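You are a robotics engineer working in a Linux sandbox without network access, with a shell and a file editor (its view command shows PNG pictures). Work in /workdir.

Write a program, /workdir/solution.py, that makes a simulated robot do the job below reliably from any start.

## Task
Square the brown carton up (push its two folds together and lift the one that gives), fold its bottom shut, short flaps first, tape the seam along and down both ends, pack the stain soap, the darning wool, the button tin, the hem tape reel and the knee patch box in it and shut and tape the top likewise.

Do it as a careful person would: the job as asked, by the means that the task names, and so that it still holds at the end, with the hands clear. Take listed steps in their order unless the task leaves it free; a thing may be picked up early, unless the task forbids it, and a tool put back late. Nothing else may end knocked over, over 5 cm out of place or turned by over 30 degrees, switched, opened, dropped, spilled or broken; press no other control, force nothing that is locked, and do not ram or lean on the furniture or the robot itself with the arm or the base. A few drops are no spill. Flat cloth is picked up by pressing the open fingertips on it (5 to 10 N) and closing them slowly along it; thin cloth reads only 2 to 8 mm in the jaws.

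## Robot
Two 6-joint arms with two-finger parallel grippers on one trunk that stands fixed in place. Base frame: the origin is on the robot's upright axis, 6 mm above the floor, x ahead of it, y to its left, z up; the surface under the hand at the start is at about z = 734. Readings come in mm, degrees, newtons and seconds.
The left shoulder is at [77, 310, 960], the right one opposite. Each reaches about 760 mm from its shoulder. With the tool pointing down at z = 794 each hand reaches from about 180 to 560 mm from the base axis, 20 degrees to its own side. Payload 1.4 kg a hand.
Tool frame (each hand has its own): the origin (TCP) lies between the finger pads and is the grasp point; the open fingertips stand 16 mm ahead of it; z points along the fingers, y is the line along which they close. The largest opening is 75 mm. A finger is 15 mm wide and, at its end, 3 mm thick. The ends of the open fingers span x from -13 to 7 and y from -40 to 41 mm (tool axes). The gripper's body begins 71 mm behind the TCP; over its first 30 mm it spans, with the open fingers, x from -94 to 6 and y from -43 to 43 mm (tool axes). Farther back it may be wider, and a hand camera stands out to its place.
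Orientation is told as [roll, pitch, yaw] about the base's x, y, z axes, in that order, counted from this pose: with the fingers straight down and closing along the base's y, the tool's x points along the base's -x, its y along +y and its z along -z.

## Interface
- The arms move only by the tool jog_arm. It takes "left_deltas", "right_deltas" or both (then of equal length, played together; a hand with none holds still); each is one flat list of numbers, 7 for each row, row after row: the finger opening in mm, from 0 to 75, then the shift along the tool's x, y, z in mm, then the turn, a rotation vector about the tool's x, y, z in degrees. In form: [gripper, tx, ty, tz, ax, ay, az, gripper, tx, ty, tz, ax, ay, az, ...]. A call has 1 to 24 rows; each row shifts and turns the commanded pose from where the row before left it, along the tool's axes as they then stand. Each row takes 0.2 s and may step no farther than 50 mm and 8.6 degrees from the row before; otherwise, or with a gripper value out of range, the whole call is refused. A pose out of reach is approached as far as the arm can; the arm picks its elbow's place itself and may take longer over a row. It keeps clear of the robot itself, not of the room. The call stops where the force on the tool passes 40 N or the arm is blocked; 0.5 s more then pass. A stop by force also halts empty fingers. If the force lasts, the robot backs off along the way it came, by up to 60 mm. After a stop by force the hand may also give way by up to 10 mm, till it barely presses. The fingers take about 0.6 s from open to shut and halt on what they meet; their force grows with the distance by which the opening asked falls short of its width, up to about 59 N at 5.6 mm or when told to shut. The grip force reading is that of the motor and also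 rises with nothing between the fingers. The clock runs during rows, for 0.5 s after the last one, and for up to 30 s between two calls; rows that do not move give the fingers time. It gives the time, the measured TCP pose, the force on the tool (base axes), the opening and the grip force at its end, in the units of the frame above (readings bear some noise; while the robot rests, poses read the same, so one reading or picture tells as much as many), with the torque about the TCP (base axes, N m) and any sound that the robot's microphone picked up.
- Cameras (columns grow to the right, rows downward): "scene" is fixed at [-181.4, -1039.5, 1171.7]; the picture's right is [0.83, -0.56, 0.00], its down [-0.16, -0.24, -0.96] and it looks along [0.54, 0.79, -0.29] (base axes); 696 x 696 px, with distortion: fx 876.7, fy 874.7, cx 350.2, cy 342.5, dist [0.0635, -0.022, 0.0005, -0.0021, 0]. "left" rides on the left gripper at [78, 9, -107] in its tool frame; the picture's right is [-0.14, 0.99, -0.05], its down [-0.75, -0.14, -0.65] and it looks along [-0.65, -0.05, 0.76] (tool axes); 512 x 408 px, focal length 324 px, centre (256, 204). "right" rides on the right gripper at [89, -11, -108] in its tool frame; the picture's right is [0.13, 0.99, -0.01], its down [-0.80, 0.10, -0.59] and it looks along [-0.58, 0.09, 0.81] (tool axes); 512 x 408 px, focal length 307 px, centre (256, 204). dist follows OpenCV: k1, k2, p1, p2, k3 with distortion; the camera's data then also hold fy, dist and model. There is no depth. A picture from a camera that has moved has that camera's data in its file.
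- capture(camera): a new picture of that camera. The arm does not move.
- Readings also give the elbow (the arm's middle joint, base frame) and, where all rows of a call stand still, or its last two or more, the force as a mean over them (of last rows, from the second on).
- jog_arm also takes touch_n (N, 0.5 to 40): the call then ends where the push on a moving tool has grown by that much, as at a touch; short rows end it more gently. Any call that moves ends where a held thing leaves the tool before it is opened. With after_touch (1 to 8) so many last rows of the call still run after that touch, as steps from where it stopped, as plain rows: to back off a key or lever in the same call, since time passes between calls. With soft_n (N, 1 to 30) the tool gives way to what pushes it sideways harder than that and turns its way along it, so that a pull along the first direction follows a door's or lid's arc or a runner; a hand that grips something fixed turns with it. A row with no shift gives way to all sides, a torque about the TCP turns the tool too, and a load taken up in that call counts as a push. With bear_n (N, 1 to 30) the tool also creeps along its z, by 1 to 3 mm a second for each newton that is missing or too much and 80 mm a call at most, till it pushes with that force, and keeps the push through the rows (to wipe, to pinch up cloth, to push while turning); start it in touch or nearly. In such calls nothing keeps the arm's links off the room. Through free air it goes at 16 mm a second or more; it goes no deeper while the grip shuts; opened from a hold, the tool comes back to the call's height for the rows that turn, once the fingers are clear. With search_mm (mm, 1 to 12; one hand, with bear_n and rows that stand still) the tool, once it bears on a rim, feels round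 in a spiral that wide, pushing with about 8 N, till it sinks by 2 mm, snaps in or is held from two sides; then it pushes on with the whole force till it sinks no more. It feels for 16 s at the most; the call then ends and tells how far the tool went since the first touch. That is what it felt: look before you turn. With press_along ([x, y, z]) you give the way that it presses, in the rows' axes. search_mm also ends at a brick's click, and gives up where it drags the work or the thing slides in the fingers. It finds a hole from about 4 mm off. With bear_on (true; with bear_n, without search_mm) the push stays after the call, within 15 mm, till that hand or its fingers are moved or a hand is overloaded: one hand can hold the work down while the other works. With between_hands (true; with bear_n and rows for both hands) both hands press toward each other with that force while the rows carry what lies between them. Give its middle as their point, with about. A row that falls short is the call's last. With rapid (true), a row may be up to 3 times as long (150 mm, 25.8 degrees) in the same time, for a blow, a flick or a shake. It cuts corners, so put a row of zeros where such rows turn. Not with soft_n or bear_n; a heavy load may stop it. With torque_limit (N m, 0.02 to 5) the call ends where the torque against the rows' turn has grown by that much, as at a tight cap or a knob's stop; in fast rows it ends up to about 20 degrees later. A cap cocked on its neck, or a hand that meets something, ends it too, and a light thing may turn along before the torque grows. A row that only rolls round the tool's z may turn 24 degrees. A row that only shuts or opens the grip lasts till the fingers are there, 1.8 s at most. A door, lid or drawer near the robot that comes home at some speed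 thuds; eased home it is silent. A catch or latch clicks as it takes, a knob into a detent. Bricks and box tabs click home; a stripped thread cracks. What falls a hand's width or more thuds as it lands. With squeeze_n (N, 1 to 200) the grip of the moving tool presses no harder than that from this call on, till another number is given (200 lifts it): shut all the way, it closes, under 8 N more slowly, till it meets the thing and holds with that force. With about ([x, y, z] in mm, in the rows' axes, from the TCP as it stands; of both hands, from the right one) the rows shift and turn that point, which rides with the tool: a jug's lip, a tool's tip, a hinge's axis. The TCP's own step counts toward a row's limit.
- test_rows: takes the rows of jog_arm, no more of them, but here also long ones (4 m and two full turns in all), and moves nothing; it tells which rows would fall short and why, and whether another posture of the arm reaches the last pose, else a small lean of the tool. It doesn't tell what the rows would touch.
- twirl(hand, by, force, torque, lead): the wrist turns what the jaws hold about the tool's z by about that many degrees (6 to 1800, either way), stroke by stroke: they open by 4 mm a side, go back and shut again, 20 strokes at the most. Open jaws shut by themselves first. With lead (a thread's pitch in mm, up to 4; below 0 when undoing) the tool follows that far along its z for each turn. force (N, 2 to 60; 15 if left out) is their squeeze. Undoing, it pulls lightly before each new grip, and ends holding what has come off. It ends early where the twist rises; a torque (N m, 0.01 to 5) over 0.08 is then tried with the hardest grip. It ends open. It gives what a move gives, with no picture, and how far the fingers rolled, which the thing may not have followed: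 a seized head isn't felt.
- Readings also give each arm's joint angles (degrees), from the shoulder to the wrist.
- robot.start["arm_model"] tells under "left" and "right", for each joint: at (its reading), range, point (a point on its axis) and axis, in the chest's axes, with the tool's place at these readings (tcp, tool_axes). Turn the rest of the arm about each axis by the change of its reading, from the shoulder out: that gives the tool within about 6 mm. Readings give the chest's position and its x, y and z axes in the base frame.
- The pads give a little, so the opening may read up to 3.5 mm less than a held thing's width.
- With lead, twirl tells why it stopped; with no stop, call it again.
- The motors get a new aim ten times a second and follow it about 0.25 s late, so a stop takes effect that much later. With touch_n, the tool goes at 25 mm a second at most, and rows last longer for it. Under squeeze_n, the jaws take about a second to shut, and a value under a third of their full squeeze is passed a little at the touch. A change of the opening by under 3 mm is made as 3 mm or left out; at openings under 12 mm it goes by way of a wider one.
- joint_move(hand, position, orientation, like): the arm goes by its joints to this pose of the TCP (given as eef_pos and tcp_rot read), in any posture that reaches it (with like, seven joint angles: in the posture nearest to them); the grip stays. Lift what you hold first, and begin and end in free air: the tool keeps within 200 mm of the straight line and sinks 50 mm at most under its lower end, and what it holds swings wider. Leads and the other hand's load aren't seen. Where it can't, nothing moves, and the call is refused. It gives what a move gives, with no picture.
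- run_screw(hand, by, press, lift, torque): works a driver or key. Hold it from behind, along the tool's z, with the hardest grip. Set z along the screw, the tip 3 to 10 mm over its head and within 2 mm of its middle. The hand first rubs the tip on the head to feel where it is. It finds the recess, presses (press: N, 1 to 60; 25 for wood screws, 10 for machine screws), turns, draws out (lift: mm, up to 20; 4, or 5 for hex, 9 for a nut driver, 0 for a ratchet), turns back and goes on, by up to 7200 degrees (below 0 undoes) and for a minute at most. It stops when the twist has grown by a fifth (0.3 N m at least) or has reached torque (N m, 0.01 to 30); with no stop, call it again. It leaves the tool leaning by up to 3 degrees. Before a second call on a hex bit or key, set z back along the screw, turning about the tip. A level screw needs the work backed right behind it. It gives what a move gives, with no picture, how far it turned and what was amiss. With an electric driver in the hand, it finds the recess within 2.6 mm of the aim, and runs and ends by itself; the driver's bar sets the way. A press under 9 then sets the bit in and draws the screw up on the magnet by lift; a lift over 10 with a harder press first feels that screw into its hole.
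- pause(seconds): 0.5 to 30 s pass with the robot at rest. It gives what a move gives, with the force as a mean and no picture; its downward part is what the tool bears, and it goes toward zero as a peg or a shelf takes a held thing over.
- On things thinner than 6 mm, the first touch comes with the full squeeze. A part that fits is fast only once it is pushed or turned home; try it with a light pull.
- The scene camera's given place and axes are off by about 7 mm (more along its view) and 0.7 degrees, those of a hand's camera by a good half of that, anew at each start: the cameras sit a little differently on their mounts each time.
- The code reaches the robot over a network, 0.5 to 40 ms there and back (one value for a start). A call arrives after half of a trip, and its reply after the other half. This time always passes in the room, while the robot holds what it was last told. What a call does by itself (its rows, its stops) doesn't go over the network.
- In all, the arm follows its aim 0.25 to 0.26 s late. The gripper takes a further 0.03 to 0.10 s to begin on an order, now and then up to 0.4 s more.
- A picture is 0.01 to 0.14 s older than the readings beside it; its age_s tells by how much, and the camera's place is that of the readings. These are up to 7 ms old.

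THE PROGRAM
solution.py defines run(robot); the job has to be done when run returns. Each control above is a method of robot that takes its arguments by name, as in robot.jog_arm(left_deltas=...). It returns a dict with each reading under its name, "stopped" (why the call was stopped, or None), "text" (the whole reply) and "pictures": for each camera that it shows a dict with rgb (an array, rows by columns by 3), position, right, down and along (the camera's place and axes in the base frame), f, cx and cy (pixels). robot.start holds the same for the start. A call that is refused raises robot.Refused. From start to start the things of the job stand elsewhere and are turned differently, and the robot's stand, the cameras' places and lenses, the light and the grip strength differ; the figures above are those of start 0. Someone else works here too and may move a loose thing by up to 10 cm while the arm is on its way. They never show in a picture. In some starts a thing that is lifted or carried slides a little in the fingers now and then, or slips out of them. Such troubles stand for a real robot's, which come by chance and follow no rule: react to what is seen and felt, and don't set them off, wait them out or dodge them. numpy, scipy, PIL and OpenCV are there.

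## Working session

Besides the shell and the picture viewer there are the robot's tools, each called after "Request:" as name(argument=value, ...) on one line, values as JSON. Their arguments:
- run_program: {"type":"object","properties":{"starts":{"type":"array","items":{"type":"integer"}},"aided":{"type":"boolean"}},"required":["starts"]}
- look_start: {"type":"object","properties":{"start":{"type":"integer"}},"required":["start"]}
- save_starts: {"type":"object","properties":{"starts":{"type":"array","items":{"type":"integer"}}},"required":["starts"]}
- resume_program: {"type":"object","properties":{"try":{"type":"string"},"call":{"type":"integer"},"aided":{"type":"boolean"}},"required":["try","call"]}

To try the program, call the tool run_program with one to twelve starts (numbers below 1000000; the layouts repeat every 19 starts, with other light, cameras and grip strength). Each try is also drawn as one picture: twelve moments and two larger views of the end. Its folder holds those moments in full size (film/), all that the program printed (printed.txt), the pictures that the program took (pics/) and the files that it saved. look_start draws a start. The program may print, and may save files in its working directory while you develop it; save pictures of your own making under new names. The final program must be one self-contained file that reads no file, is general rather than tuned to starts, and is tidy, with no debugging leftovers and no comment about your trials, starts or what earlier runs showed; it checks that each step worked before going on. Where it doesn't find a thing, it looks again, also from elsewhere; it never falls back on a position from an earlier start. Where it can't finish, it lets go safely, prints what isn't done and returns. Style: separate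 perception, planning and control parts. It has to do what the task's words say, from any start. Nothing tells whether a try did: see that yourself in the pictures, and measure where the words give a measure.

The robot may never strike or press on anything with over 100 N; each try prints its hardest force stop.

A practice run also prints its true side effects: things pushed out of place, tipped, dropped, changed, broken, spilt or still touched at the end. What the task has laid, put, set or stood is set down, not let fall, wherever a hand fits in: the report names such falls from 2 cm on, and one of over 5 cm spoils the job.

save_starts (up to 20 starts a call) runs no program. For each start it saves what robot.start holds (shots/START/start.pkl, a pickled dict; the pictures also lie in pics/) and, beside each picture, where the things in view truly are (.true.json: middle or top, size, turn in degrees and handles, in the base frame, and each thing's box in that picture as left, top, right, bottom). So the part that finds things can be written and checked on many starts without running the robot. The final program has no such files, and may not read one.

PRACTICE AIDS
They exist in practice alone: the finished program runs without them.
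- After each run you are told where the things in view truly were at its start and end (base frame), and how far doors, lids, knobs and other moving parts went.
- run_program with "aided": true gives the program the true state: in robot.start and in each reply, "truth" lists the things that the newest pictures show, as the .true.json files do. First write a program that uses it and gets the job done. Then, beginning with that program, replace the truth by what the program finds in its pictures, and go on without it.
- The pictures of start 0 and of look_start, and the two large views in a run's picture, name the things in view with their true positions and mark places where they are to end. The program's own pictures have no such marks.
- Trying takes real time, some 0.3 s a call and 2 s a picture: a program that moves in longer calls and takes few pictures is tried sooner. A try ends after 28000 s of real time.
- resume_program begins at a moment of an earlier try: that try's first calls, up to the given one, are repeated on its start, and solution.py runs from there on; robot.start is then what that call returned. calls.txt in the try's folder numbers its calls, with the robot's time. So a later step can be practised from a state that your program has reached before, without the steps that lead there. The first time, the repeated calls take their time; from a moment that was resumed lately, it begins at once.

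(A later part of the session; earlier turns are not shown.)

Request:
run_program(starts=[3,4,5,7], aided=true)

```text
start 3: the program ran to its end; ended at 307 s after 161 calls; force stops 0; side effects: none; picture: runs/050_start3/film.png
truly, at the start (base frame, mm): brown carton middle [419.0, -223.0, 738.0], turned -99.0 degrees; stain soap middle [578.0, 30.0, 756.0], turned 43.0 degrees; brown carton inside top [375.0, -216.0, 815.0], turned -99.0 degrees; darning wool middle [480.0, -8.0, 762.0], turned 47.0 degrees; button tin middle [387.0, -15.0, 756.0], turned -169.0 degrees; hem tape reel middle [507.0, 75.0, 756.0], turned 131.0 degrees; knee patch box middle [390.0, 68.0, 753.0], turned -131.0 degrees; brown carton back bottom flap middle [307.0, -356.0, 747.0], turned to 0.0 degrees (shut 90.0, open 0.0); brown carton front bottom flap middle [332.0, -209.0, 738.0], turned to 0.0 degrees (shut 90.0, open 0.0); brown carton left bottom flap middle [341.0, -174.0, 745.0], turned to 0.0 degrees (shut 90.0, open 0.0); brown carton right bottom flap middle [306.0, -392.0, 741.0], turned to -0.0 degrees (shut 90.0, open 0.0); brown carton back wall middle [395.0, -371.0, 747.0], turned to 178.0 degrees (shut 90.0, open 0.0); brown carton left wall middle [425.0, -188.0, 745.0], turned to 2.0 degrees (shut 90.0, open 0.0); brown carton back top flap middle [483.0, -385.0, 747.0], turned to 0.0 degrees (shut 90.0, open 0.0); brown carton front top flap middle [507.0, -237.0, 738.0], turned to 0.0 degrees (shut 90.0, open 0.0); brown carton left top flap middle [509.0, -202.0, 745.0], turned to 0.0 degrees (shut 90.0, open 0.0)
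truly, at the end (base frame, mm): brown carton middle [409.0, -326.0, 738.0], turned -103.0 degrees; stain soap middle [578.0, 30.0, 756.0], turned 43.0 degrees; brown carton inside top [365.0, -317.0, 815.0], turned -103.0 degrees; darning wool middle [476.0, 1.0, 762.0], turned 46.0 degrees; button tin middle [387.0, -15.0, 756.0], turned -169.0 degrees; hem tape reel middle [507.0, 75.0, 756.0], turned 131.0 degrees; knee patch box middle [390.0, 68.0, 753.0], turned -131.0 degrees; brown carton back bottom flap middle [289.0, -453.0, 750.0], turned to 0.0 degrees (shut 90.0, open 0.0); brown carton back wall middle [376.0, -473.0, 750.0], turned to 177.0 degrees (shut 90.0, open 0.0); brown carton right bottom flap middle [285.0, -488.0, 742.0], turned to 0.4 degrees (shut 90.0, open 0.0); brown carton front bottom flap middle [322.0, -307.0, 738.0], turned to -0.0 degrees (shut 90.0, open 0.0); brown carton left bottom flap middle [333.0, -274.0, 746.0], turned to 0.4 degrees (shut 90.0, open 0.0); brown carton left wall middle [416.0, -292.0, 746.0], turned to 3.0 degrees (shut 90.0, open 0.0); brown carton back top flap middle [463.0, -492.0, 750.0], turned to 0.0 degrees (shut 90.0, open 0.0); brown carton front top flap middle [495.0, -346.0, 738.0], turned to -0.0 degrees (shut 90.0, open 0.0); brown carton left top flap middle [499.0, -311.0, 746.0], turned to 0.0 degrees (shut 90.0, open 0.0)
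truly, parts that move: brown carton back bottom flap turns from 90 (shut) to 0 (open) degrees: 0 at the start, 0 to 0 on the way, 0 at the end; brown carton front bottom flap turns from 90 (shut) to 0 (open) degrees: 0 at the start, 0 to 0.9 on the way, -0 at the end; brown carton left bottom flap turns from 90 (shut) to 0 (open) degrees: 0 at the start, 0 to 0.4 on the way, 0.4 at the end; brown carton right bottom flap turns from 90 (shut) to 0 (open) degrees: -0 at the start, -0 to 2.2 on the way, 0.4 at the end; brown carton back wall turns from 90 (shut) to 0 (open) degrees: 178 at the start, 127.2 to 178 on the way, 177 at the end; brown carton left wall turns from 90 (shut) to 0 (open) degrees: 2 at the start, 2 to 52.8 on the way, 3 at the end; brown carton back top flap turns from 90 (shut) to 0 (open) degrees: 0 at the start, 0 to 0 on the way, 0 at the end; brown carton front top flap turns from 90 (shut) to 0 (open) degrees: 0 at the start, 0 to 0 on the way, -0 at the end
132 Setback: the folds did not give.
149 Setback: the folds did not give.
158 Not done: square the carton up, fold the bottom shut, tape the bottom, turn the carton over, pack the goods, fold the top shut, tape the top (could not push the folds together).

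start 4: the program ran to its end; ended at 384 s after 187 calls; force stops 0; side effects: none; picture: runs/050_start4/film.png
truly, at the start (base frame, mm): stain soap middle [547.0, 156.0, 752.0], turned -47.0 degrees; brown carton inside top [476.0, -40.0, 811.0], turned -99.0 degrees; darning wool middle [445.0, 144.0, 758.0], turned 94.0 degrees; button tin middle [357.0, 157.0, 752.0], turned 121.0 degrees; hem tape reel middle [463.0, 224.0, 752.0], turned -5.0 degrees; knee patch box middle [381.0, 236.0, 749.0], turned -175.0 degrees; brown carton back bottom flap middle [409.0, -181.0, 743.0], turned to 0.0 degrees (shut 90.0, open 0.0); goods board middle [451.0, 185.0, 735.0], turned -96.0 degrees; brown carton right bottom flap middle [407.0, -216.0, 737.0], turned to -0.0 degrees (shut 90.0, open 0.0); brown carton front bottom flap middle [433.0, -33.0, 734.0], turned to 0.0 degrees (shut 90.0, open 0.0); brown carton left bottom flap middle [442.0, 1.0, 741.0], turned to 0.0 degrees (shut 90.0, open 0.0); brown carton back wall middle [496.0, -195.0, 743.0], turned to 178.0 degrees (shut 90.0, open 0.0); brown carton right wall middle [490.0, -230.0, 737.0], turned to 2.0 degrees (shut 90.0, open 0.0); brown carton left wall middle [526.0, -12.0, 741.0], turned to 2.0 degrees (shut 90.0, open 0.0); brown carton back top flap middle [584.0, -209.0, 743.0], turned to 0.0 degrees (shut 90.0, open 0.0); brown carton right top flap middle [574.0, -243.0, 737.0], turned to -0.0 degrees (shut 90.0, open 0.0)
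truly, at the end (base frame, mm): brown carton middle [339.0, -162.0, 859.0], turned -80.0 degrees; stain soap middle [547.0, 156.0, 752.0], turned -47.0 degrees; brown carton inside top [414.0, -148.0, 903.0], turned -80.0 degrees; darning wool middle [445.0, 144.0, 758.0], turned 94.0 degrees; button tin middle [357.0, 157.0, 752.0], turned 121.0 degrees; brown carton front bottom flap middle [339.0, -162.0, 948.0], turned to 1.1 degrees (shut 90.0, open 0.0); brown carton right bottom flap middle [430.0, -226.0, 917.0], turned to 72.1 degrees (shut 90.0, open 0.0); brown carton right wall middle [435.0, -262.0, 859.0], turned to 87.4 degrees (shut 90.0, open 0.0); brown carton back bottom flap middle [492.0, -141.0, 948.0], turned to -2.1 degrees (shut 90.0, open 0.0); brown carton right top flap middle [435.0, -262.0, 774.0], turned to -0.0 degrees (shut 90.0, open 0.0); brown carton left bottom flap middle [395.0, -42.0, 944.0], turned to -0.1 degrees (shut 90.0, open 0.0); goods board middle [451.0, 185.0, 735.0], turned -96.0 degrees; brown carton front top flap middle [339.0, -162.0, 770.0], turned to 0.8 degrees (shut 90.0, open 0.0); brown carton back wall middle [491.0, -141.0, 859.0], turned to 92.6 degrees (shut 90.0, open 0.0); brown carton left wall middle [395.0, -42.0, 859.0], turned to 87.4 degrees (shut 90.0, open 0.0); red tape gun middle [548.0, -465.0, 761.0], turned 32.0 degrees
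truly, parts that move: brown carton back bottom flap turns from 90 (shut) to 0 (open) degrees: 0 at the start, -12.9 to 5.7 on the way, -2.1 at the end; brown carton right bottom flap turns from 90 (shut) to 0 (open) degrees: -0 at the start, -0.1 to 134.3 on the way, 72.1 at the end; brown carton front bottom flap turns from 90 (shut) to 0 (open) degrees: 0 at the start, -0.6 to 1.1 on the way, 1.1 at the end; brown carton left bottom flap turns from 90 (shut) to 0 (open) degrees: 0 at the start, -0.1 to 0.2 on the way, -0.1 at the end; brown carton back wall turns from 90 (shut) to 0 (open) degrees: 178 at the start, 45 to 178 on the way, 92.6 at the end; brown carton right wall turns from 90 (shut) to 0 (open) degrees: 2 at the start, 2 to 135 on the way, 87.4 at the end; brown carton left wall turns from 90 (shut) to 0 (open) degrees: 2 at the start, 2 to 135 on the way, 87.4 at the end; brown carton back top flap turns from 90 (shut) to 0 (open) degrees: 0 at the start, 0 to 3.8 on the way, 0.2 at the end
147 Setback: a move was cut short (out of reach).
157 Setback: a move was cut short (out of reach).
185 Not done: fold the bottom shut, tape the bottom, turn the carton over, pack the goods, fold the top shut, tape the top (a move was cut short (out of reach)).

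start 5: the program ran to its end; ended at 358 s after 176 calls; force stops 0; side effects: none; picture: runs/050_start5/film.png
truly, at the start (base frame, mm): stain soap middle [377.0, 186.0, 767.0], turned 97.0 degrees; brown carton inside top [424.0, -112.0, 825.0], turned -97.0 degrees; darning wool middle [451.0, 122.0, 773.0], turned -119.0 degrees; button tin middle [349.0, 96.0, 766.0], turned 165.0 degrees; hem tape reel middle [455.0, 202.0, 767.0], turned -130.0 degrees; knee patch box middle [558.0, 151.0, 764.0], turned 85.0 degrees; brown carton left bottom flap middle [389.0, -72.0, 755.0], turned to 0.0 degrees (shut 90.0, open 0.0); brown carton front bottom flap middle [380.0, -107.0, 749.0], turned to 0.0 degrees (shut 90.0, open 0.0); brown carton back bottom flap middle [361.0, -255.0, 758.0], turned to 0.0 degrees (shut 90.0, open 0.0); brown carton left wall middle [473.0, -83.0, 755.0], turned to 2.0 degrees (shut 90.0, open 0.0); brown carton right bottom flap middle [360.0, -290.0, 751.0], turned to -0.0 degrees (shut 90.0, open 0.0); brown carton back wall middle [449.0, -267.0, 758.0], turned to 178.0 degrees (shut 90.0, open 0.0); brown carton right wall middle [444.0, -302.0, 751.0], turned to 2.0 degrees (shut 90.0, open 0.0); brown carton left top flap middle [557.0, -94.0, 755.0], turned to 0.0 degrees (shut 90.0, open 0.0); brown carton front top flap middle [556.0, -130.0, 749.0], turned to 0.0 degrees (shut 90.0, open 0.0); brown carton back top flap middle [537.0, -278.0, 758.0], turned to 0.0 degrees (shut 90.0, open 0.0)
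truly, at the end (base frame, mm): brown carton middle [343.0, -112.0, 873.0], turned -90.0 degrees; stain soap middle [377.0, 186.0, 767.0], turned 97.0 degrees; brown carton inside top [419.0, -112.0, 918.0], turned -90.0 degrees; darning wool middle [451.0, 122.0, 773.0], turned -119.0 degrees; button tin middle [349.0, 96.0, 766.0], turned 165.0 degrees; knee patch box middle [558.0, 151.0, 764.0], turned 85.0 degrees; brown carton right bottom flap middle [421.0, -197.0, 943.0], turned to 53.6 degrees (shut 90.0, open 0.0); brown carton right wall middle [419.0, -228.0, 873.0], turned to 86.9 degrees (shut 90.0, open 0.0); brown carton front bottom flap middle [342.0, -112.0, 962.0], turned to -0.6 degrees (shut 90.0, open 0.0); brown carton left bottom flap middle [420.0, -4.0, 958.0], turned to 0.3 degrees (shut 90.0, open 0.0); brown carton right top flap middle [419.0, -228.0, 788.0], turned to -0.0 degrees (shut 90.0, open 0.0); brown carton back bottom flap middle [497.0, -120.0, 962.0], turned to -1.4 degrees (shut 90.0, open 0.0); red tape gun middle [485.0, -503.0, 776.0], turned 8.0 degrees; brown carton left wall middle [420.0, -4.0, 873.0], turned to 86.9 degrees (shut 90.0, open 0.0); goods board middle [458.0, 139.0, 750.0], turned -90.0 degrees; brown carton back wall middle [496.0, -120.0, 873.0], turned to 93.1 degrees (shut 90.0, open 0.0)
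truly, parts that move: brown carton left bottom flap turns from 90 (shut) to 0 (open) degrees: 0 at the start, 0 to 0.4 on the way, 0.3 at the end; brown carton front bottom flap turns from 90 (shut) to 0 (open) degrees: 0 at the start, -0.6 to 0.4 on the way, -0.6 at the end; brown carton back bottom flap turns from 90 (shut) to 0 (open) degrees: 0 at the start, -8.7 to 7.3 on the way, -1.4 at the end; brown carton left wall turns from 90 (shut) to 0 (open) degrees: 2 at the start, 2 to 135 on the way, 86.9 at the end; brown carton right bottom flap turns from 90 (shut) to 0 (open) degrees: -0 at the start, -0.1 to 98.3 on the way, 53.6 at the end; brown carton back wall turns from 90 (shut) to 0 (open) degrees: 178 at the start, 45 to 178 on the way, 93.1 at the end; brown carton right wall turns from 90 (shut) to 0 (open) degrees: 2 at the start, 2 to 135 on the way, 86.9 at the end; brown carton left top flap turns from 90 (shut) to 0 (open) degrees: 0 at the start, 0 to 0.1 on the way, 0.1 at the end
146 Setback: a move was cut short (out of reach).
174 Not done: fold the bottom shut, tape the bottom, turn the carton over, pack the goods, fold the top shut, tape the top (a move was cut short (out of reach)).

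start 7: the program ran to its end; ended at 496 s after 243 calls; force stops 0; side effects: none; picture: runs/050_start7/film.png
truly, at the start (base frame, mm): brown carton middle [497.0, -123.0, 749.0], turned -88.0 degrees; stain soap middle [374.0, 167.0, 768.0], turned 13.0 degrees; brown carton inside top [452.0, -125.0, 826.0], turned -88.0 degrees; darning wool middle [472.0, 114.0, 774.0], turned 96.0 degrees; button tin middle [396.0, 86.0, 767.0], turned 166.0 degrees; hem tape reel middle [459.0, 180.0, 768.0], turned -138.0 degrees; knee patch box middle [573.0, 154.0, 765.0], turned 73.0 degrees; brown carton left bottom flap middle [411.0, -91.0, 756.0], turned to 0.0 degrees (shut 90.0, open 0.0); brown carton front bottom flap middle [408.0, -126.0, 749.0], turned to 0.0 degrees (shut 90.0, open 0.0); brown carton left wall middle [495.0, -88.0, 756.0], turned to 2.0 degrees (shut 90.0, open 0.0); brown carton back bottom flap middle [413.0, -276.0, 759.0], turned to 0.0 degrees (shut 90.0, open 0.0); brown carton right bottom flap middle [418.0, -311.0, 752.0], turned to -0.0 degrees (shut 90.0, open 0.0); brown carton back wall middle [502.0, -273.0, 759.0], turned to 178.0 degrees (shut 90.0, open 0.0); brown carton left top flap middle [580.0, -85.0, 756.0], turned to 0.0 degrees (shut 90.0, open 0.0); brown carton front top flap middle [585.0, -120.0, 749.0], turned to 0.0 degrees (shut 90.0, open 0.0); brown carton right wall middle [503.0, -308.0, 752.0], turned to 2.0 degrees (shut 90.0, open 0.0)
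truly, at the end (base frame, mm): brown carton middle [340.0, -216.0, 861.0], turned 5.0 degrees; stain soap middle [374.0, 167.0, 768.0], turned 13.0 degrees; brown carton inside top [413.0, -165.0, 858.0], turned 5.0 degrees; darning wool middle [472.0, 114.0, 774.0], turned 96.0 degrees; button tin middle [396.0, 86.0, 767.0], turned 166.0 degrees; knee patch box middle [573.0, 154.0, 765.0], turned 73.0 degrees; brown carton right top flap middle [428.0, -294.0, 973.0], turned to 0.2 degrees (shut 90.0, open 0.0); brown carton front top flap middle [346.0, -304.0, 861.0], turned to -1.2 degrees (shut 90.0, open 0.0); brown carton right wall middle [422.0, -209.0, 973.0], turned to 87.3 degrees (shut 90.0, open 0.0); brown carton right bottom flap middle [417.0, -152.0, 936.0], turned to 73.9 degrees (shut 90.0, open 0.0); brown carton back top flap middle [499.0, -292.0, 861.0], turned to 0.8 degrees (shut 90.0, open 0.0); brown carton front bottom flap middle [332.0, -127.0, 861.0], turned to -0.5 degrees (shut 90.0, open 0.0); brown carton back wall middle [493.0, -203.0, 861.0], turned to 92.7 degrees (shut 90.0, open 0.0); brown carton left top flap middle [418.0, -295.0, 750.0], turned to 1.2 degrees (shut 90.0, open 0.0); brown carton left wall middle [411.0, -210.0, 749.0], turned to 87.3 degrees (shut 90.0, open 0.0); brown carton left bottom flap middle [407.0, -154.0, 786.0], turned to 75.9 degrees (shut 90.0, open 0.0)
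truly, parts that move: brown carton left bottom flap turns from 90 (shut) to 0 (open) degrees: 0 at the start, 0 to 137.1 on the way, 75.9 at the end; brown carton front bottom flap turns from 90 (shut) to 0 (open) degrees: 0 at the start, -0.9 to 0.5 on the way, -0.5 at the end; brown carton left wall turns from 90 (shut) to 0 (open) degrees: 2 at the start, 2 to 135 on the way, 87.3 at the end; brown carton back bottom flap turns from 90 (shut) to 0 (open) degrees: 0 at the start, -8.7 to 9.6 on the way, -1.3 at the end; brown carton right bottom flap turns from 90 (shut) to 0 (open) degrees: -0 at the start, -0.1 to 138.4 on the way, 73.9 at the end; brown carton back wall turns from 90 (shut) to 0 (open) degrees: 178 at the start, 45 to 178 on the way, 92.7 at the end; brown carton left top flap turns from 90 (shut) to 0 (open) degrees: 0 at the start, 0 to 1.2 on the way, 1.2 at the end; brown carton front top flap turns from 90 (shut) to 0 (open) degrees: 0 at the start, -1.2 to 1.2 on the way, -1.2 at the end
216 Setback: no posture was found to crease a short flap.
225 Setback: no posture was found to crease a short flap.
233 Setback: no posture was found to crease a short flap.
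241 Not done: fold the bottom shut, tape the bottom, turn the carton over, pack the goods, fold the top shut, tape the top (could not crease a short flap).
```

```bash
cd /workdir; cat > dev/sum <<'E'
#!/bin/bash
# short story of runs with this number
for d in $(ls -d /workdir/runs/$1_start${2:-*}); do echo "== $d"; grep -E '^(MARK|!!|END|  #|Trace|[A-Za-z]*Error)|== find_carton' $d/log.txt | grep -v "heard: rip" | sed -E 's/ sim [0-9]+ real [0-9]+$//; s/== find_carton//; s/^MARK //' | cut -c1-${3:-110} | awk '{if($2 ~ /^C\[/){printf " -> %s\n",substr($0,index($0,"C["))}else printf "%s; ",$0}'; echo; done
E
chmod +x dev/sum; dev/sum 050
```

```text
== /workdir/runs/050_start3
0 step; 59 step; 59 lift_the_fold;  -> C[423 -296 763] y-105 t90 sq18 u[1 0 0 0]
94 push_the_folds_together;  -> C[408 -338 755] y-107 t90 sq12 u[1 0 0 0]
125 push_the_folds_together; !! Setback: the folds did not give.;  -> C[403 -363 751] y-106 t90 sq8 u[1 0 0 0]
141 push_the_folds_together; !! Setback: the folds did not give.;  -> C[392 -400 744] y-103 t90 sq3 u[0 0 0 0]
!! Not done: square the carton up, fold the bottom shut, tape the bottom, turn the carton over, pack the goods; END 161 sim 307 real 290 cpu 11; 
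== /workdir/runs/050_start4
0 step; 60 step; 60 lift_the_fold;  -> C[523 -122 755] y-105 t90 sq14 u[1 -1 0 0]
95 push_the_folds_together;  -> C[494 -165 811] y-79 t90 sq87 u[1 -1 0 0]
123 stand_the_carton_up;  -> C[414 -190 859] y-85 t0 sq85 u[1 0 0 1]
140 step; 140 fold_a_short_flap;   # 147 ['right hand out of reach, approached as far as the arm can: row 23 (row 23: the arm would meet the ot; !! Setback: a move was cut short (out of reach).;  -> C[414 -184 859] y-85 t0 sq84 u[18 -1 0 1]
151 fold_a_short_flap;   # 157 ['right hand out of reach, approached as far as the arm can: row 12 (row 12: the arm would meet the ot; !! Setback: a move was cut short (out of reach).;   # 159 ['right hand out of reach, approached as far as the arm can: row 1 (row 1: the arm would meet the othe;  -> C[415 -153 859] y-84 t0 sq83 u[18 -2 0 1]
165 fold_a_short_flap;   # 185 ['right hand out of reach, approached as far as the arm can: row 20 (row 20: the arm would meet the ot; !! Not done: fold the bottom shut, tape the bottom, turn the carton over, pack the goods, fold the top shut, t; END 187 sim 384 real 393 cpu 12; 
== /workdir/runs/050_start5
0 step; 60 step; 60 lift_the_fold;  -> C[468 -192 771] y-102 t90 sq16 u[1 0 0 0]
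94 push_the_folds_together;  -> C[499 -180 825] y-87 t90 sq84 u[1 0 0 0]
123 stand_the_carton_up;  -> C[422 -194 873] y-84 t0 sq84 u[1 1 0 0]
139 step; 139 fold_a_short_flap;   # 146 ['right hand out of reach, approached as far as the arm can: row 4 (row 4: the arm would meet the othe; !! Setback: a move was cut short (out of reach).;   # 147 ['left hand out of reach, approached as far as the arm can: row 1 (row 1: the arm would meet the other;  -> C[412 -144 873] y-89 t0 sq84 u[24 -2 0 0]
152 fold_a_short_flap;   # 174 ['right hand out of reach, approached as far as the arm can: row 1 (row 1: the arm would meet the othe; !! Not done: fold the bottom shut, tape the bottom, turn the carton over, pack the goods, fold the top shut, t; END 176 sim 358 real 375 cpu 11; 
== /workdir/runs/050_start7
0 step; 60 step; 60 lift_the_fold;  -> C[501 -191 771] y-91 t90 sq15 u[1 -1 0 0]
93 push_the_folds_together;  -> C[498 -172 826] y-85 t90 sq85 u[1 -1 0 0]
122 stand_the_carton_up;  -> C[417 -195 874] y-84 t0 sq85 u[1 1 0 0]
140 step; 140 fold_a_short_flap;  -> C[417 -191 874] y-83 t0 sq87 u[75 -2 0 0]
170 fold_a_short_flap;  -> C[413 -195 874] y-85 t0 sq87 u[75 -1 75 -1]
201 crease_a_short_flap;  -> C[416 -210 861] y6 t90 sq87 u[74 -1 76 0]
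216 crease_a_short_flap; !! Setback: no posture was found to crease a short flap.;  -> C[416 -210 861] y6 t90 sq87 u[74 -1 76 0]
225 crease_a_short_flap; !! Setback: no posture was found to crease a short flap.;  -> C[416 -210 861] y6 t90 sq87 u[74 -1 76 0]
233 crease_a_short_flap; !! Setback: no posture was found to crease a short flap.;  -> C[416 -210 861] y6 t90 sq87 u[74 -1 76 0]
!! Not done: fold the bottom shut, tape the bottom, turn the carton over, pack the goods, fold the top shut, t; END 243 sim 496 real 473 cpu 14; 
```

```bash
cd /workdir; cat > dev/seg <<'E'
#!/bin/bash
# dev/seg run start from to
awk -v a=$3 -v b=$4 '{n=($1=="MARK"||$1=="#")?$2:($1+0>0?$1:n)} n>=a && n<=b' /workdir/runs/$1_start$2/log.txt | cut -c1-${5:-170}
E
chmod +x dev/seg; dev/seg 050 3 94 112; echo; dev/seg 050 5 98 118; echo; dev/seg 050 7 176 211
```

```text
94 == find_carton C[423 -296 763] y-105 t90 sq18 u[1 0 0 0]
MARK 94 push_the_folds_together sim 168 real 162
95 travel:177 R[376 -458 812] m[2 -2 0] F[0 -1 3] g45
96 travel:177 L[472 -105 773] m[2 2 -6] F[0 1 1] g0
98 == still_there True
99 push_the:54 C[422 -298 756] y-105 t90 sq12 u[1 0 0 0] L[465 -98 739] m[10 -5 -1] F[1 -1 -1] g0 R[382 -437 790] m[2 -2 -1] F[0 0 0] g45
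100 push_the:55 C[423 -295 755] y-106 t90 sq10 u[1 0 0 0] L[463 -119 740] m[8 1 -2] F[0 -1 -1] g0 R[382 -417 786] m[6 -7 3] F[1 1 -1] g45
101 push_the:61 C[419 -309 755] y-105 t90 sq10 u[1 0 0 0] L[451 -137 744] m[20 19 -6] F[0 -1 2] g0 R[384 -391 804] m[5 -27 0] F[0 1 0] g45
102 push_the:61 C[419 -311 754] y-105 t90 sq10 u[1 0 0 0] L[454 -136 744] m[17 19 -6] F[1 0 1] g0 R[389 -385 823] m[2 -26 -3] F[0 0 0] g45
103 push_the:61 L[473 -118 740] m[-1 -4 -2] F[2 3 0] g0 R[403 -399 838] m[0 -6 0] F[0 1 -2] g45
104 push_the:61 L[478 -114 739] m[-1 -18 -2] F[3 1 -3] g0 R[427 -405 862] m[3 6 -3] F[0 1 -3] g45
105 push_the:61 C[419 -310 754] y-105 t90 sq10 u[1 0 0 0] L[488 -118 739] m[-8 -25 -1] F[3 -2 -3] g0 R[450 -394 877] m[5 7 -1] F[0 1 -3] g45
106 push_the:61 L[512 -138 744] m[-28 -15 -6] F[1 -2 -2] g0 R[474 -377 885] m[4 6 2] F[0 1 -3] g45
107 push_the:61 C[419 -314 754] y-106 t90 sq11 u[1 0 0 0] L[504 -153 740] m[-16 -11 -3] F[0 -3 -2] g0 R[492 -358 892] m[3 6 1] F[0 1 -3] g45
108 push_the:61 C[411 -332 755] y-108 t90 sq11 u[1 0 0 0] L[493 -171 743] m[-3 3 -5] F[0 -2 -1] g0 R[496 -330 891] m[5 3 2] F[1 0 -2] g45
109 push_the:61 C[408 -339 756] y-108 t90 sq12 u[1 0 0 0] L[490 -178 749] m[0 10 -11] F[0 0 -1] g0 R[496 -306 874] m[3 6 13] F[1 1 -2] g45
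110 push_the:75 C[408 -339 757] y-107 t90 sq12 u[1 0 0 0] L[491 -177 749] m[-1 9 -11] F[-1 3 0] g0 R[496 -304 875] m[3 4 12] F[0 1 1] g45
111 push_the:77 C[408 -338 755] y-107 t90 sq12 u[1 0 0 0] L[476 -126 770] m[5 1 11] F[-1 3 2] g0

98 == still_there True
99 push_the:54 L[504 8 742] m[6 -4 7] F[0 0 0] g0 R[434 -335 795] m[3 -3 -1] F[0 -1 2] g45
100 push_the:55 C[469 -189 771] y-102 t90 sq16 u[1 0 0 0] L[504 -11 746] m[4 0 3] F[-1 -1 0] g0 R[436 -323 793] m[4 1 2] F[1 3 -2] g45
101 push_the:61 C[470 -187 777] y-102 t90 sq21 u[1 0 0 0] L[503 -12 745] m[4 0 3] F[-1 -6 0] g0 R[439 -318 806] m[2 1 3] F[2 7 -1] g45
102 push_the:61 C[470 -182 789] y-102 t90 sq31 u[1 0 0 0] L[502 -13 746] m[6 2 3] F[-1 -8 0] g0 R[442 -307 825] m[0 -3 1] F[2 8 0] g45
103 push_the:61 C[474 -176 799] y-101 t90 sq41 u[1 0 0 0] L[502 -13 745] m[4 -2 3] F[0 -6 -2] g0 R[448 -295 846] m[2 -5 3] F[1 5 1] g45
104 push_the:61 C[485 -174 814] y-98 t90 sq46 u[1 0 0 0] L[502 -16 742] m[0 -9 7] F[0 -5 -1] g0 R[468 -287 874] m[-1 -7 -4] F[0 3 0] g45
105 push_the:61 C[492 -170 822] y-95 t90 sq48 u[1 0 0 0] L[503 -15 742] m[-4 -21 6] F[0 -6 -2] g0 R[480 -279 889] m[0 -2 -3] F[0 3 -3] g45
106 push_the:61 C[499 -163 828] y-93 t91 sq54 u[1 0 0 0] L[502 -15 742] m[-7 -31 7] F[0 -9 -3] g0 R[491 -264 899] m[1 0 -1] F[0 3 -3] g45
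107 push_the:61 C[498 -170 833] y-90 t91 sq75 u[1 0 0 0] L[495 -44 743] m[-3 -12 6] F[0 -8 0] g0 R[495 -248 905] m[4 2 -1] F[0 3 -5] g46
108 push_the:61 C[494 -159 832] y-87 t91 sq95 u[1 0 0 0] L[486 -57 742] m[4 -4 7] F[0 -8 -1] g0 R[494 -220 904] m[7 -1 -1] F[1 2 -4] g46
109 push_the:61 C[492 -154 827] y-85 t89 sq118 u[1 0 0 0] L[481 -76 752] m[9 14 -3] F[-1 -1 2] g0 R[495 -194 887] m[4 1 11] F[0 2 -2] g45
110 push_the:75 C[496 -154 819] y-87 t90 sq114 u[1 0 0 0] L[492 -63 752] m[-2 1 -4] F[0 0 -1] g0 R[496 -196 883] m[3 3 14] F[0 0 -2] g45
111 push_the:77 L[490 -17 783] m[2 0 10] F[-1 1 1] g0
112 travel:177 L[315 320 1071] m[0 2 -2] F[0 0 -1] g0
113 push_the:80 C[495 -146 814] y-87 t90 sq121 u[1 0 0 0] R[495 -182 875] m[3 6 15] F[0 1 -1] g45
114 push_the:80 C[494 -136 809] y-87 t90 sq129 u[1 0 0 0] R[493 -166 865] m[4 6 14] F[0 0 0] g45
115 push_the:80 C[494 -127 803] y-87 t90 sq135 u[1 0 0 0] R[491 -152 854] m[4 7 11] F[0 1 0] g45
116 push_the:80 R[491 -151 853] m[4 16 2] F[1 4 -6] g45
118 push_the:82 C[499 -180 825] y-87 t90 sq84 u[1 0 0 0] R[495 -258 897] m[-2 -4 2] F[0 -1 2] g45

176 pinch:105 C[417 -193 874] y-83 t0 sq87 u[75 -2 0 0] R[398 -82 974] m[-1 1 5] F[-1 0 2] g3
178 fold_a_s:122 C[416 -197 874] y-84 t0 sq87 u[75 -2 56 0] R[402 -134 948] m[-1 5 4] F[1 1 -7] g3
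179 fold_a_s:124 C[417 -197 874] y-83 t0 sq87 u[75 -2 61 0] R[402 -137 938] m[-1 4 8] F[0 0 -6] g15
180 fold_a_s:127 C[415 -198 874] y-83 t0 sq87 u[75 -2 65 0] R[401 -142 933] m[1 3 7] F[0 0 -8] g23
181 fold_a_s:127 C[414 -199 874] y-83 t0 sq87 u[75 -2 73 -1] R[401 -149 925] m[1 4 8] F[0 0 -9] g30
182 fold_a_s:127 C[413 -200 874] y-84 t0 sq87 u[75 -1 82 -1] R[399 -155 917] m[3 3 10] F[0 -1 -9] g38
183 fold_a_s:127 C[411 -201 874] y-84 t0 sq87 u[75 -1 93 -1] R[398 -159 909] m[5 4 14] F[0 0 -10] g41
184 fold_a_s:127 C[410 -202 874] y-84 t0 sq87 u[75 -1 101 -1] R[397 -159 905] m[6 2 15] F[0 -1 -9] g41
185 fold_a_s:127 C[410 -202 874] y-84 t0 sq87 u[75 -1 106 -1] R[397 -158 903] m[6 0 14] F[0 -1 -8] g41
186 fold_a_s:127 C[410 -202 874] y-84 t0 sq87 u[75 -1 112 -1] R[397 -156 901] m[6 -2 12] F[0 -1 -6] g41
187 fold_a_s:127 C[410 -202 874] y-84 t0 sq87 u[75 -1 117 -1] R[396 -156 900] m[7 -2 10] F[0 0 -3] g41
188 fold_a_s:127 C[411 -202 874] y-84 t0 sq87 u[75 -1 121 -1] R[397 -153 899] m[6 -3 8] F[0 0 0] g41
189 fold_a_s:127 C[411 -202 874] y-84 t0 sq87 u[75 -1 126 -1] R[396 -151 897] m[7 -3 5] F[0 0 -1] g41
190 fold_a_s:127 C[411 -202 874] y-84 t0 sq87 u[75 -1 132 -1] R[396 -151 889] m[6 0 8] F[0 1 -1] g41
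191 fold_a_s:127 C[411 -202 874] y-84 t0 sq87 u[75 -1 137 -1] R[396 -148 886] m[6 -1 6] F[0 1 -2] g41
192 fold_a_s:132 C[413 -195 874] y-85 t0 sq87 u[75 -1 75 -1] R[403 -155 951] m[0 -2 5] F[0 0 3] g41
193 travel:177 R[294 -408 1071] m[-2 0 -2] F[0 0 -1] g41
195 travel:177 L[366 2 1024] m[0 0 3] F[0 0 1] g75
198 travel:177 L[314 323 1069] m[1 -1 0] F[0 0 0] g75
200 travel:177 R[294 -332 1042] m[0 1 -1] F[-2 2 3] g75
201 == find_carton C[413 -195 874] y-85 t0 sq87 u[75 -1 75 -1]
MARK 201 crease_a_short_flap sim 382 real 387
202 travel:177 R[405 -110 949] m[-1 3 -2] F[0 0 0] g62
204 == still_there True
205 crease_a:140 C[416 -209 861] y6 t90 sq87 u[74 -1 76 0] R[392 -88 850] m[11 -10 17] F[0 -1 1] g62
206 crease_a:144 R[400 -102 938] m[4 -4 9] F[0 0 4] g62
207 back_off:51 R[391 -95 1002] m[-1 -1 3] F[0 0 2] g62
208 travel:177 C[416 -209 861] y7 t90 sq87 u[74 -1 76 0] R[290 -408 1072] m[2 0 -3] F[1 0 -2] g62
210 travel:177 C[416 -209 861] y5 t90 sq87 u[74 -1 76 0] L[370 2 1025] m[0 -1 2] F[-1 0 1] g75
```

```bash
cd /workdir; wc src/*.py; ls dev; cat dev/use
```

```text
  173   698  5201 src/00_head.py
   89   703  4341 src/10_arm.py
  159   901  6806 src/20_things.py
   83   441  3749 src/30_cameras.py
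   71   425  3269 src/50_paths.py
  491  3286 24040 src/55_plans.py
  177   885  8232 src/70_control.py
  133   591  5902 src/75_bench.py
  189  1107  9688 src/80_carton.py
  155   759  7084 src/82_things.py
   82   275  2960 src/90_job.py
 1802 10071 81272 total
__pycache__
cal7.npy
dryall
ed.py
lab.py
last
montage.py
pics.py
py
seg
sol.py
states
sum
use
#!/bin/bash
# dev/use "until='3step', real='all'" [run call]
R=""; if [ -n "$2" ]; then R="resume='$(ls -d /workdir/runs/$2_*)/s_$(printf %04d $3).pkl',"; fi
printf "import sys; sys.path.insert(0,'/workdir/dev')\nimport lab\ndef run(robot): lab.run(robot,%s%s)\n" "$R" "$1" > /workdir/solution.py
```

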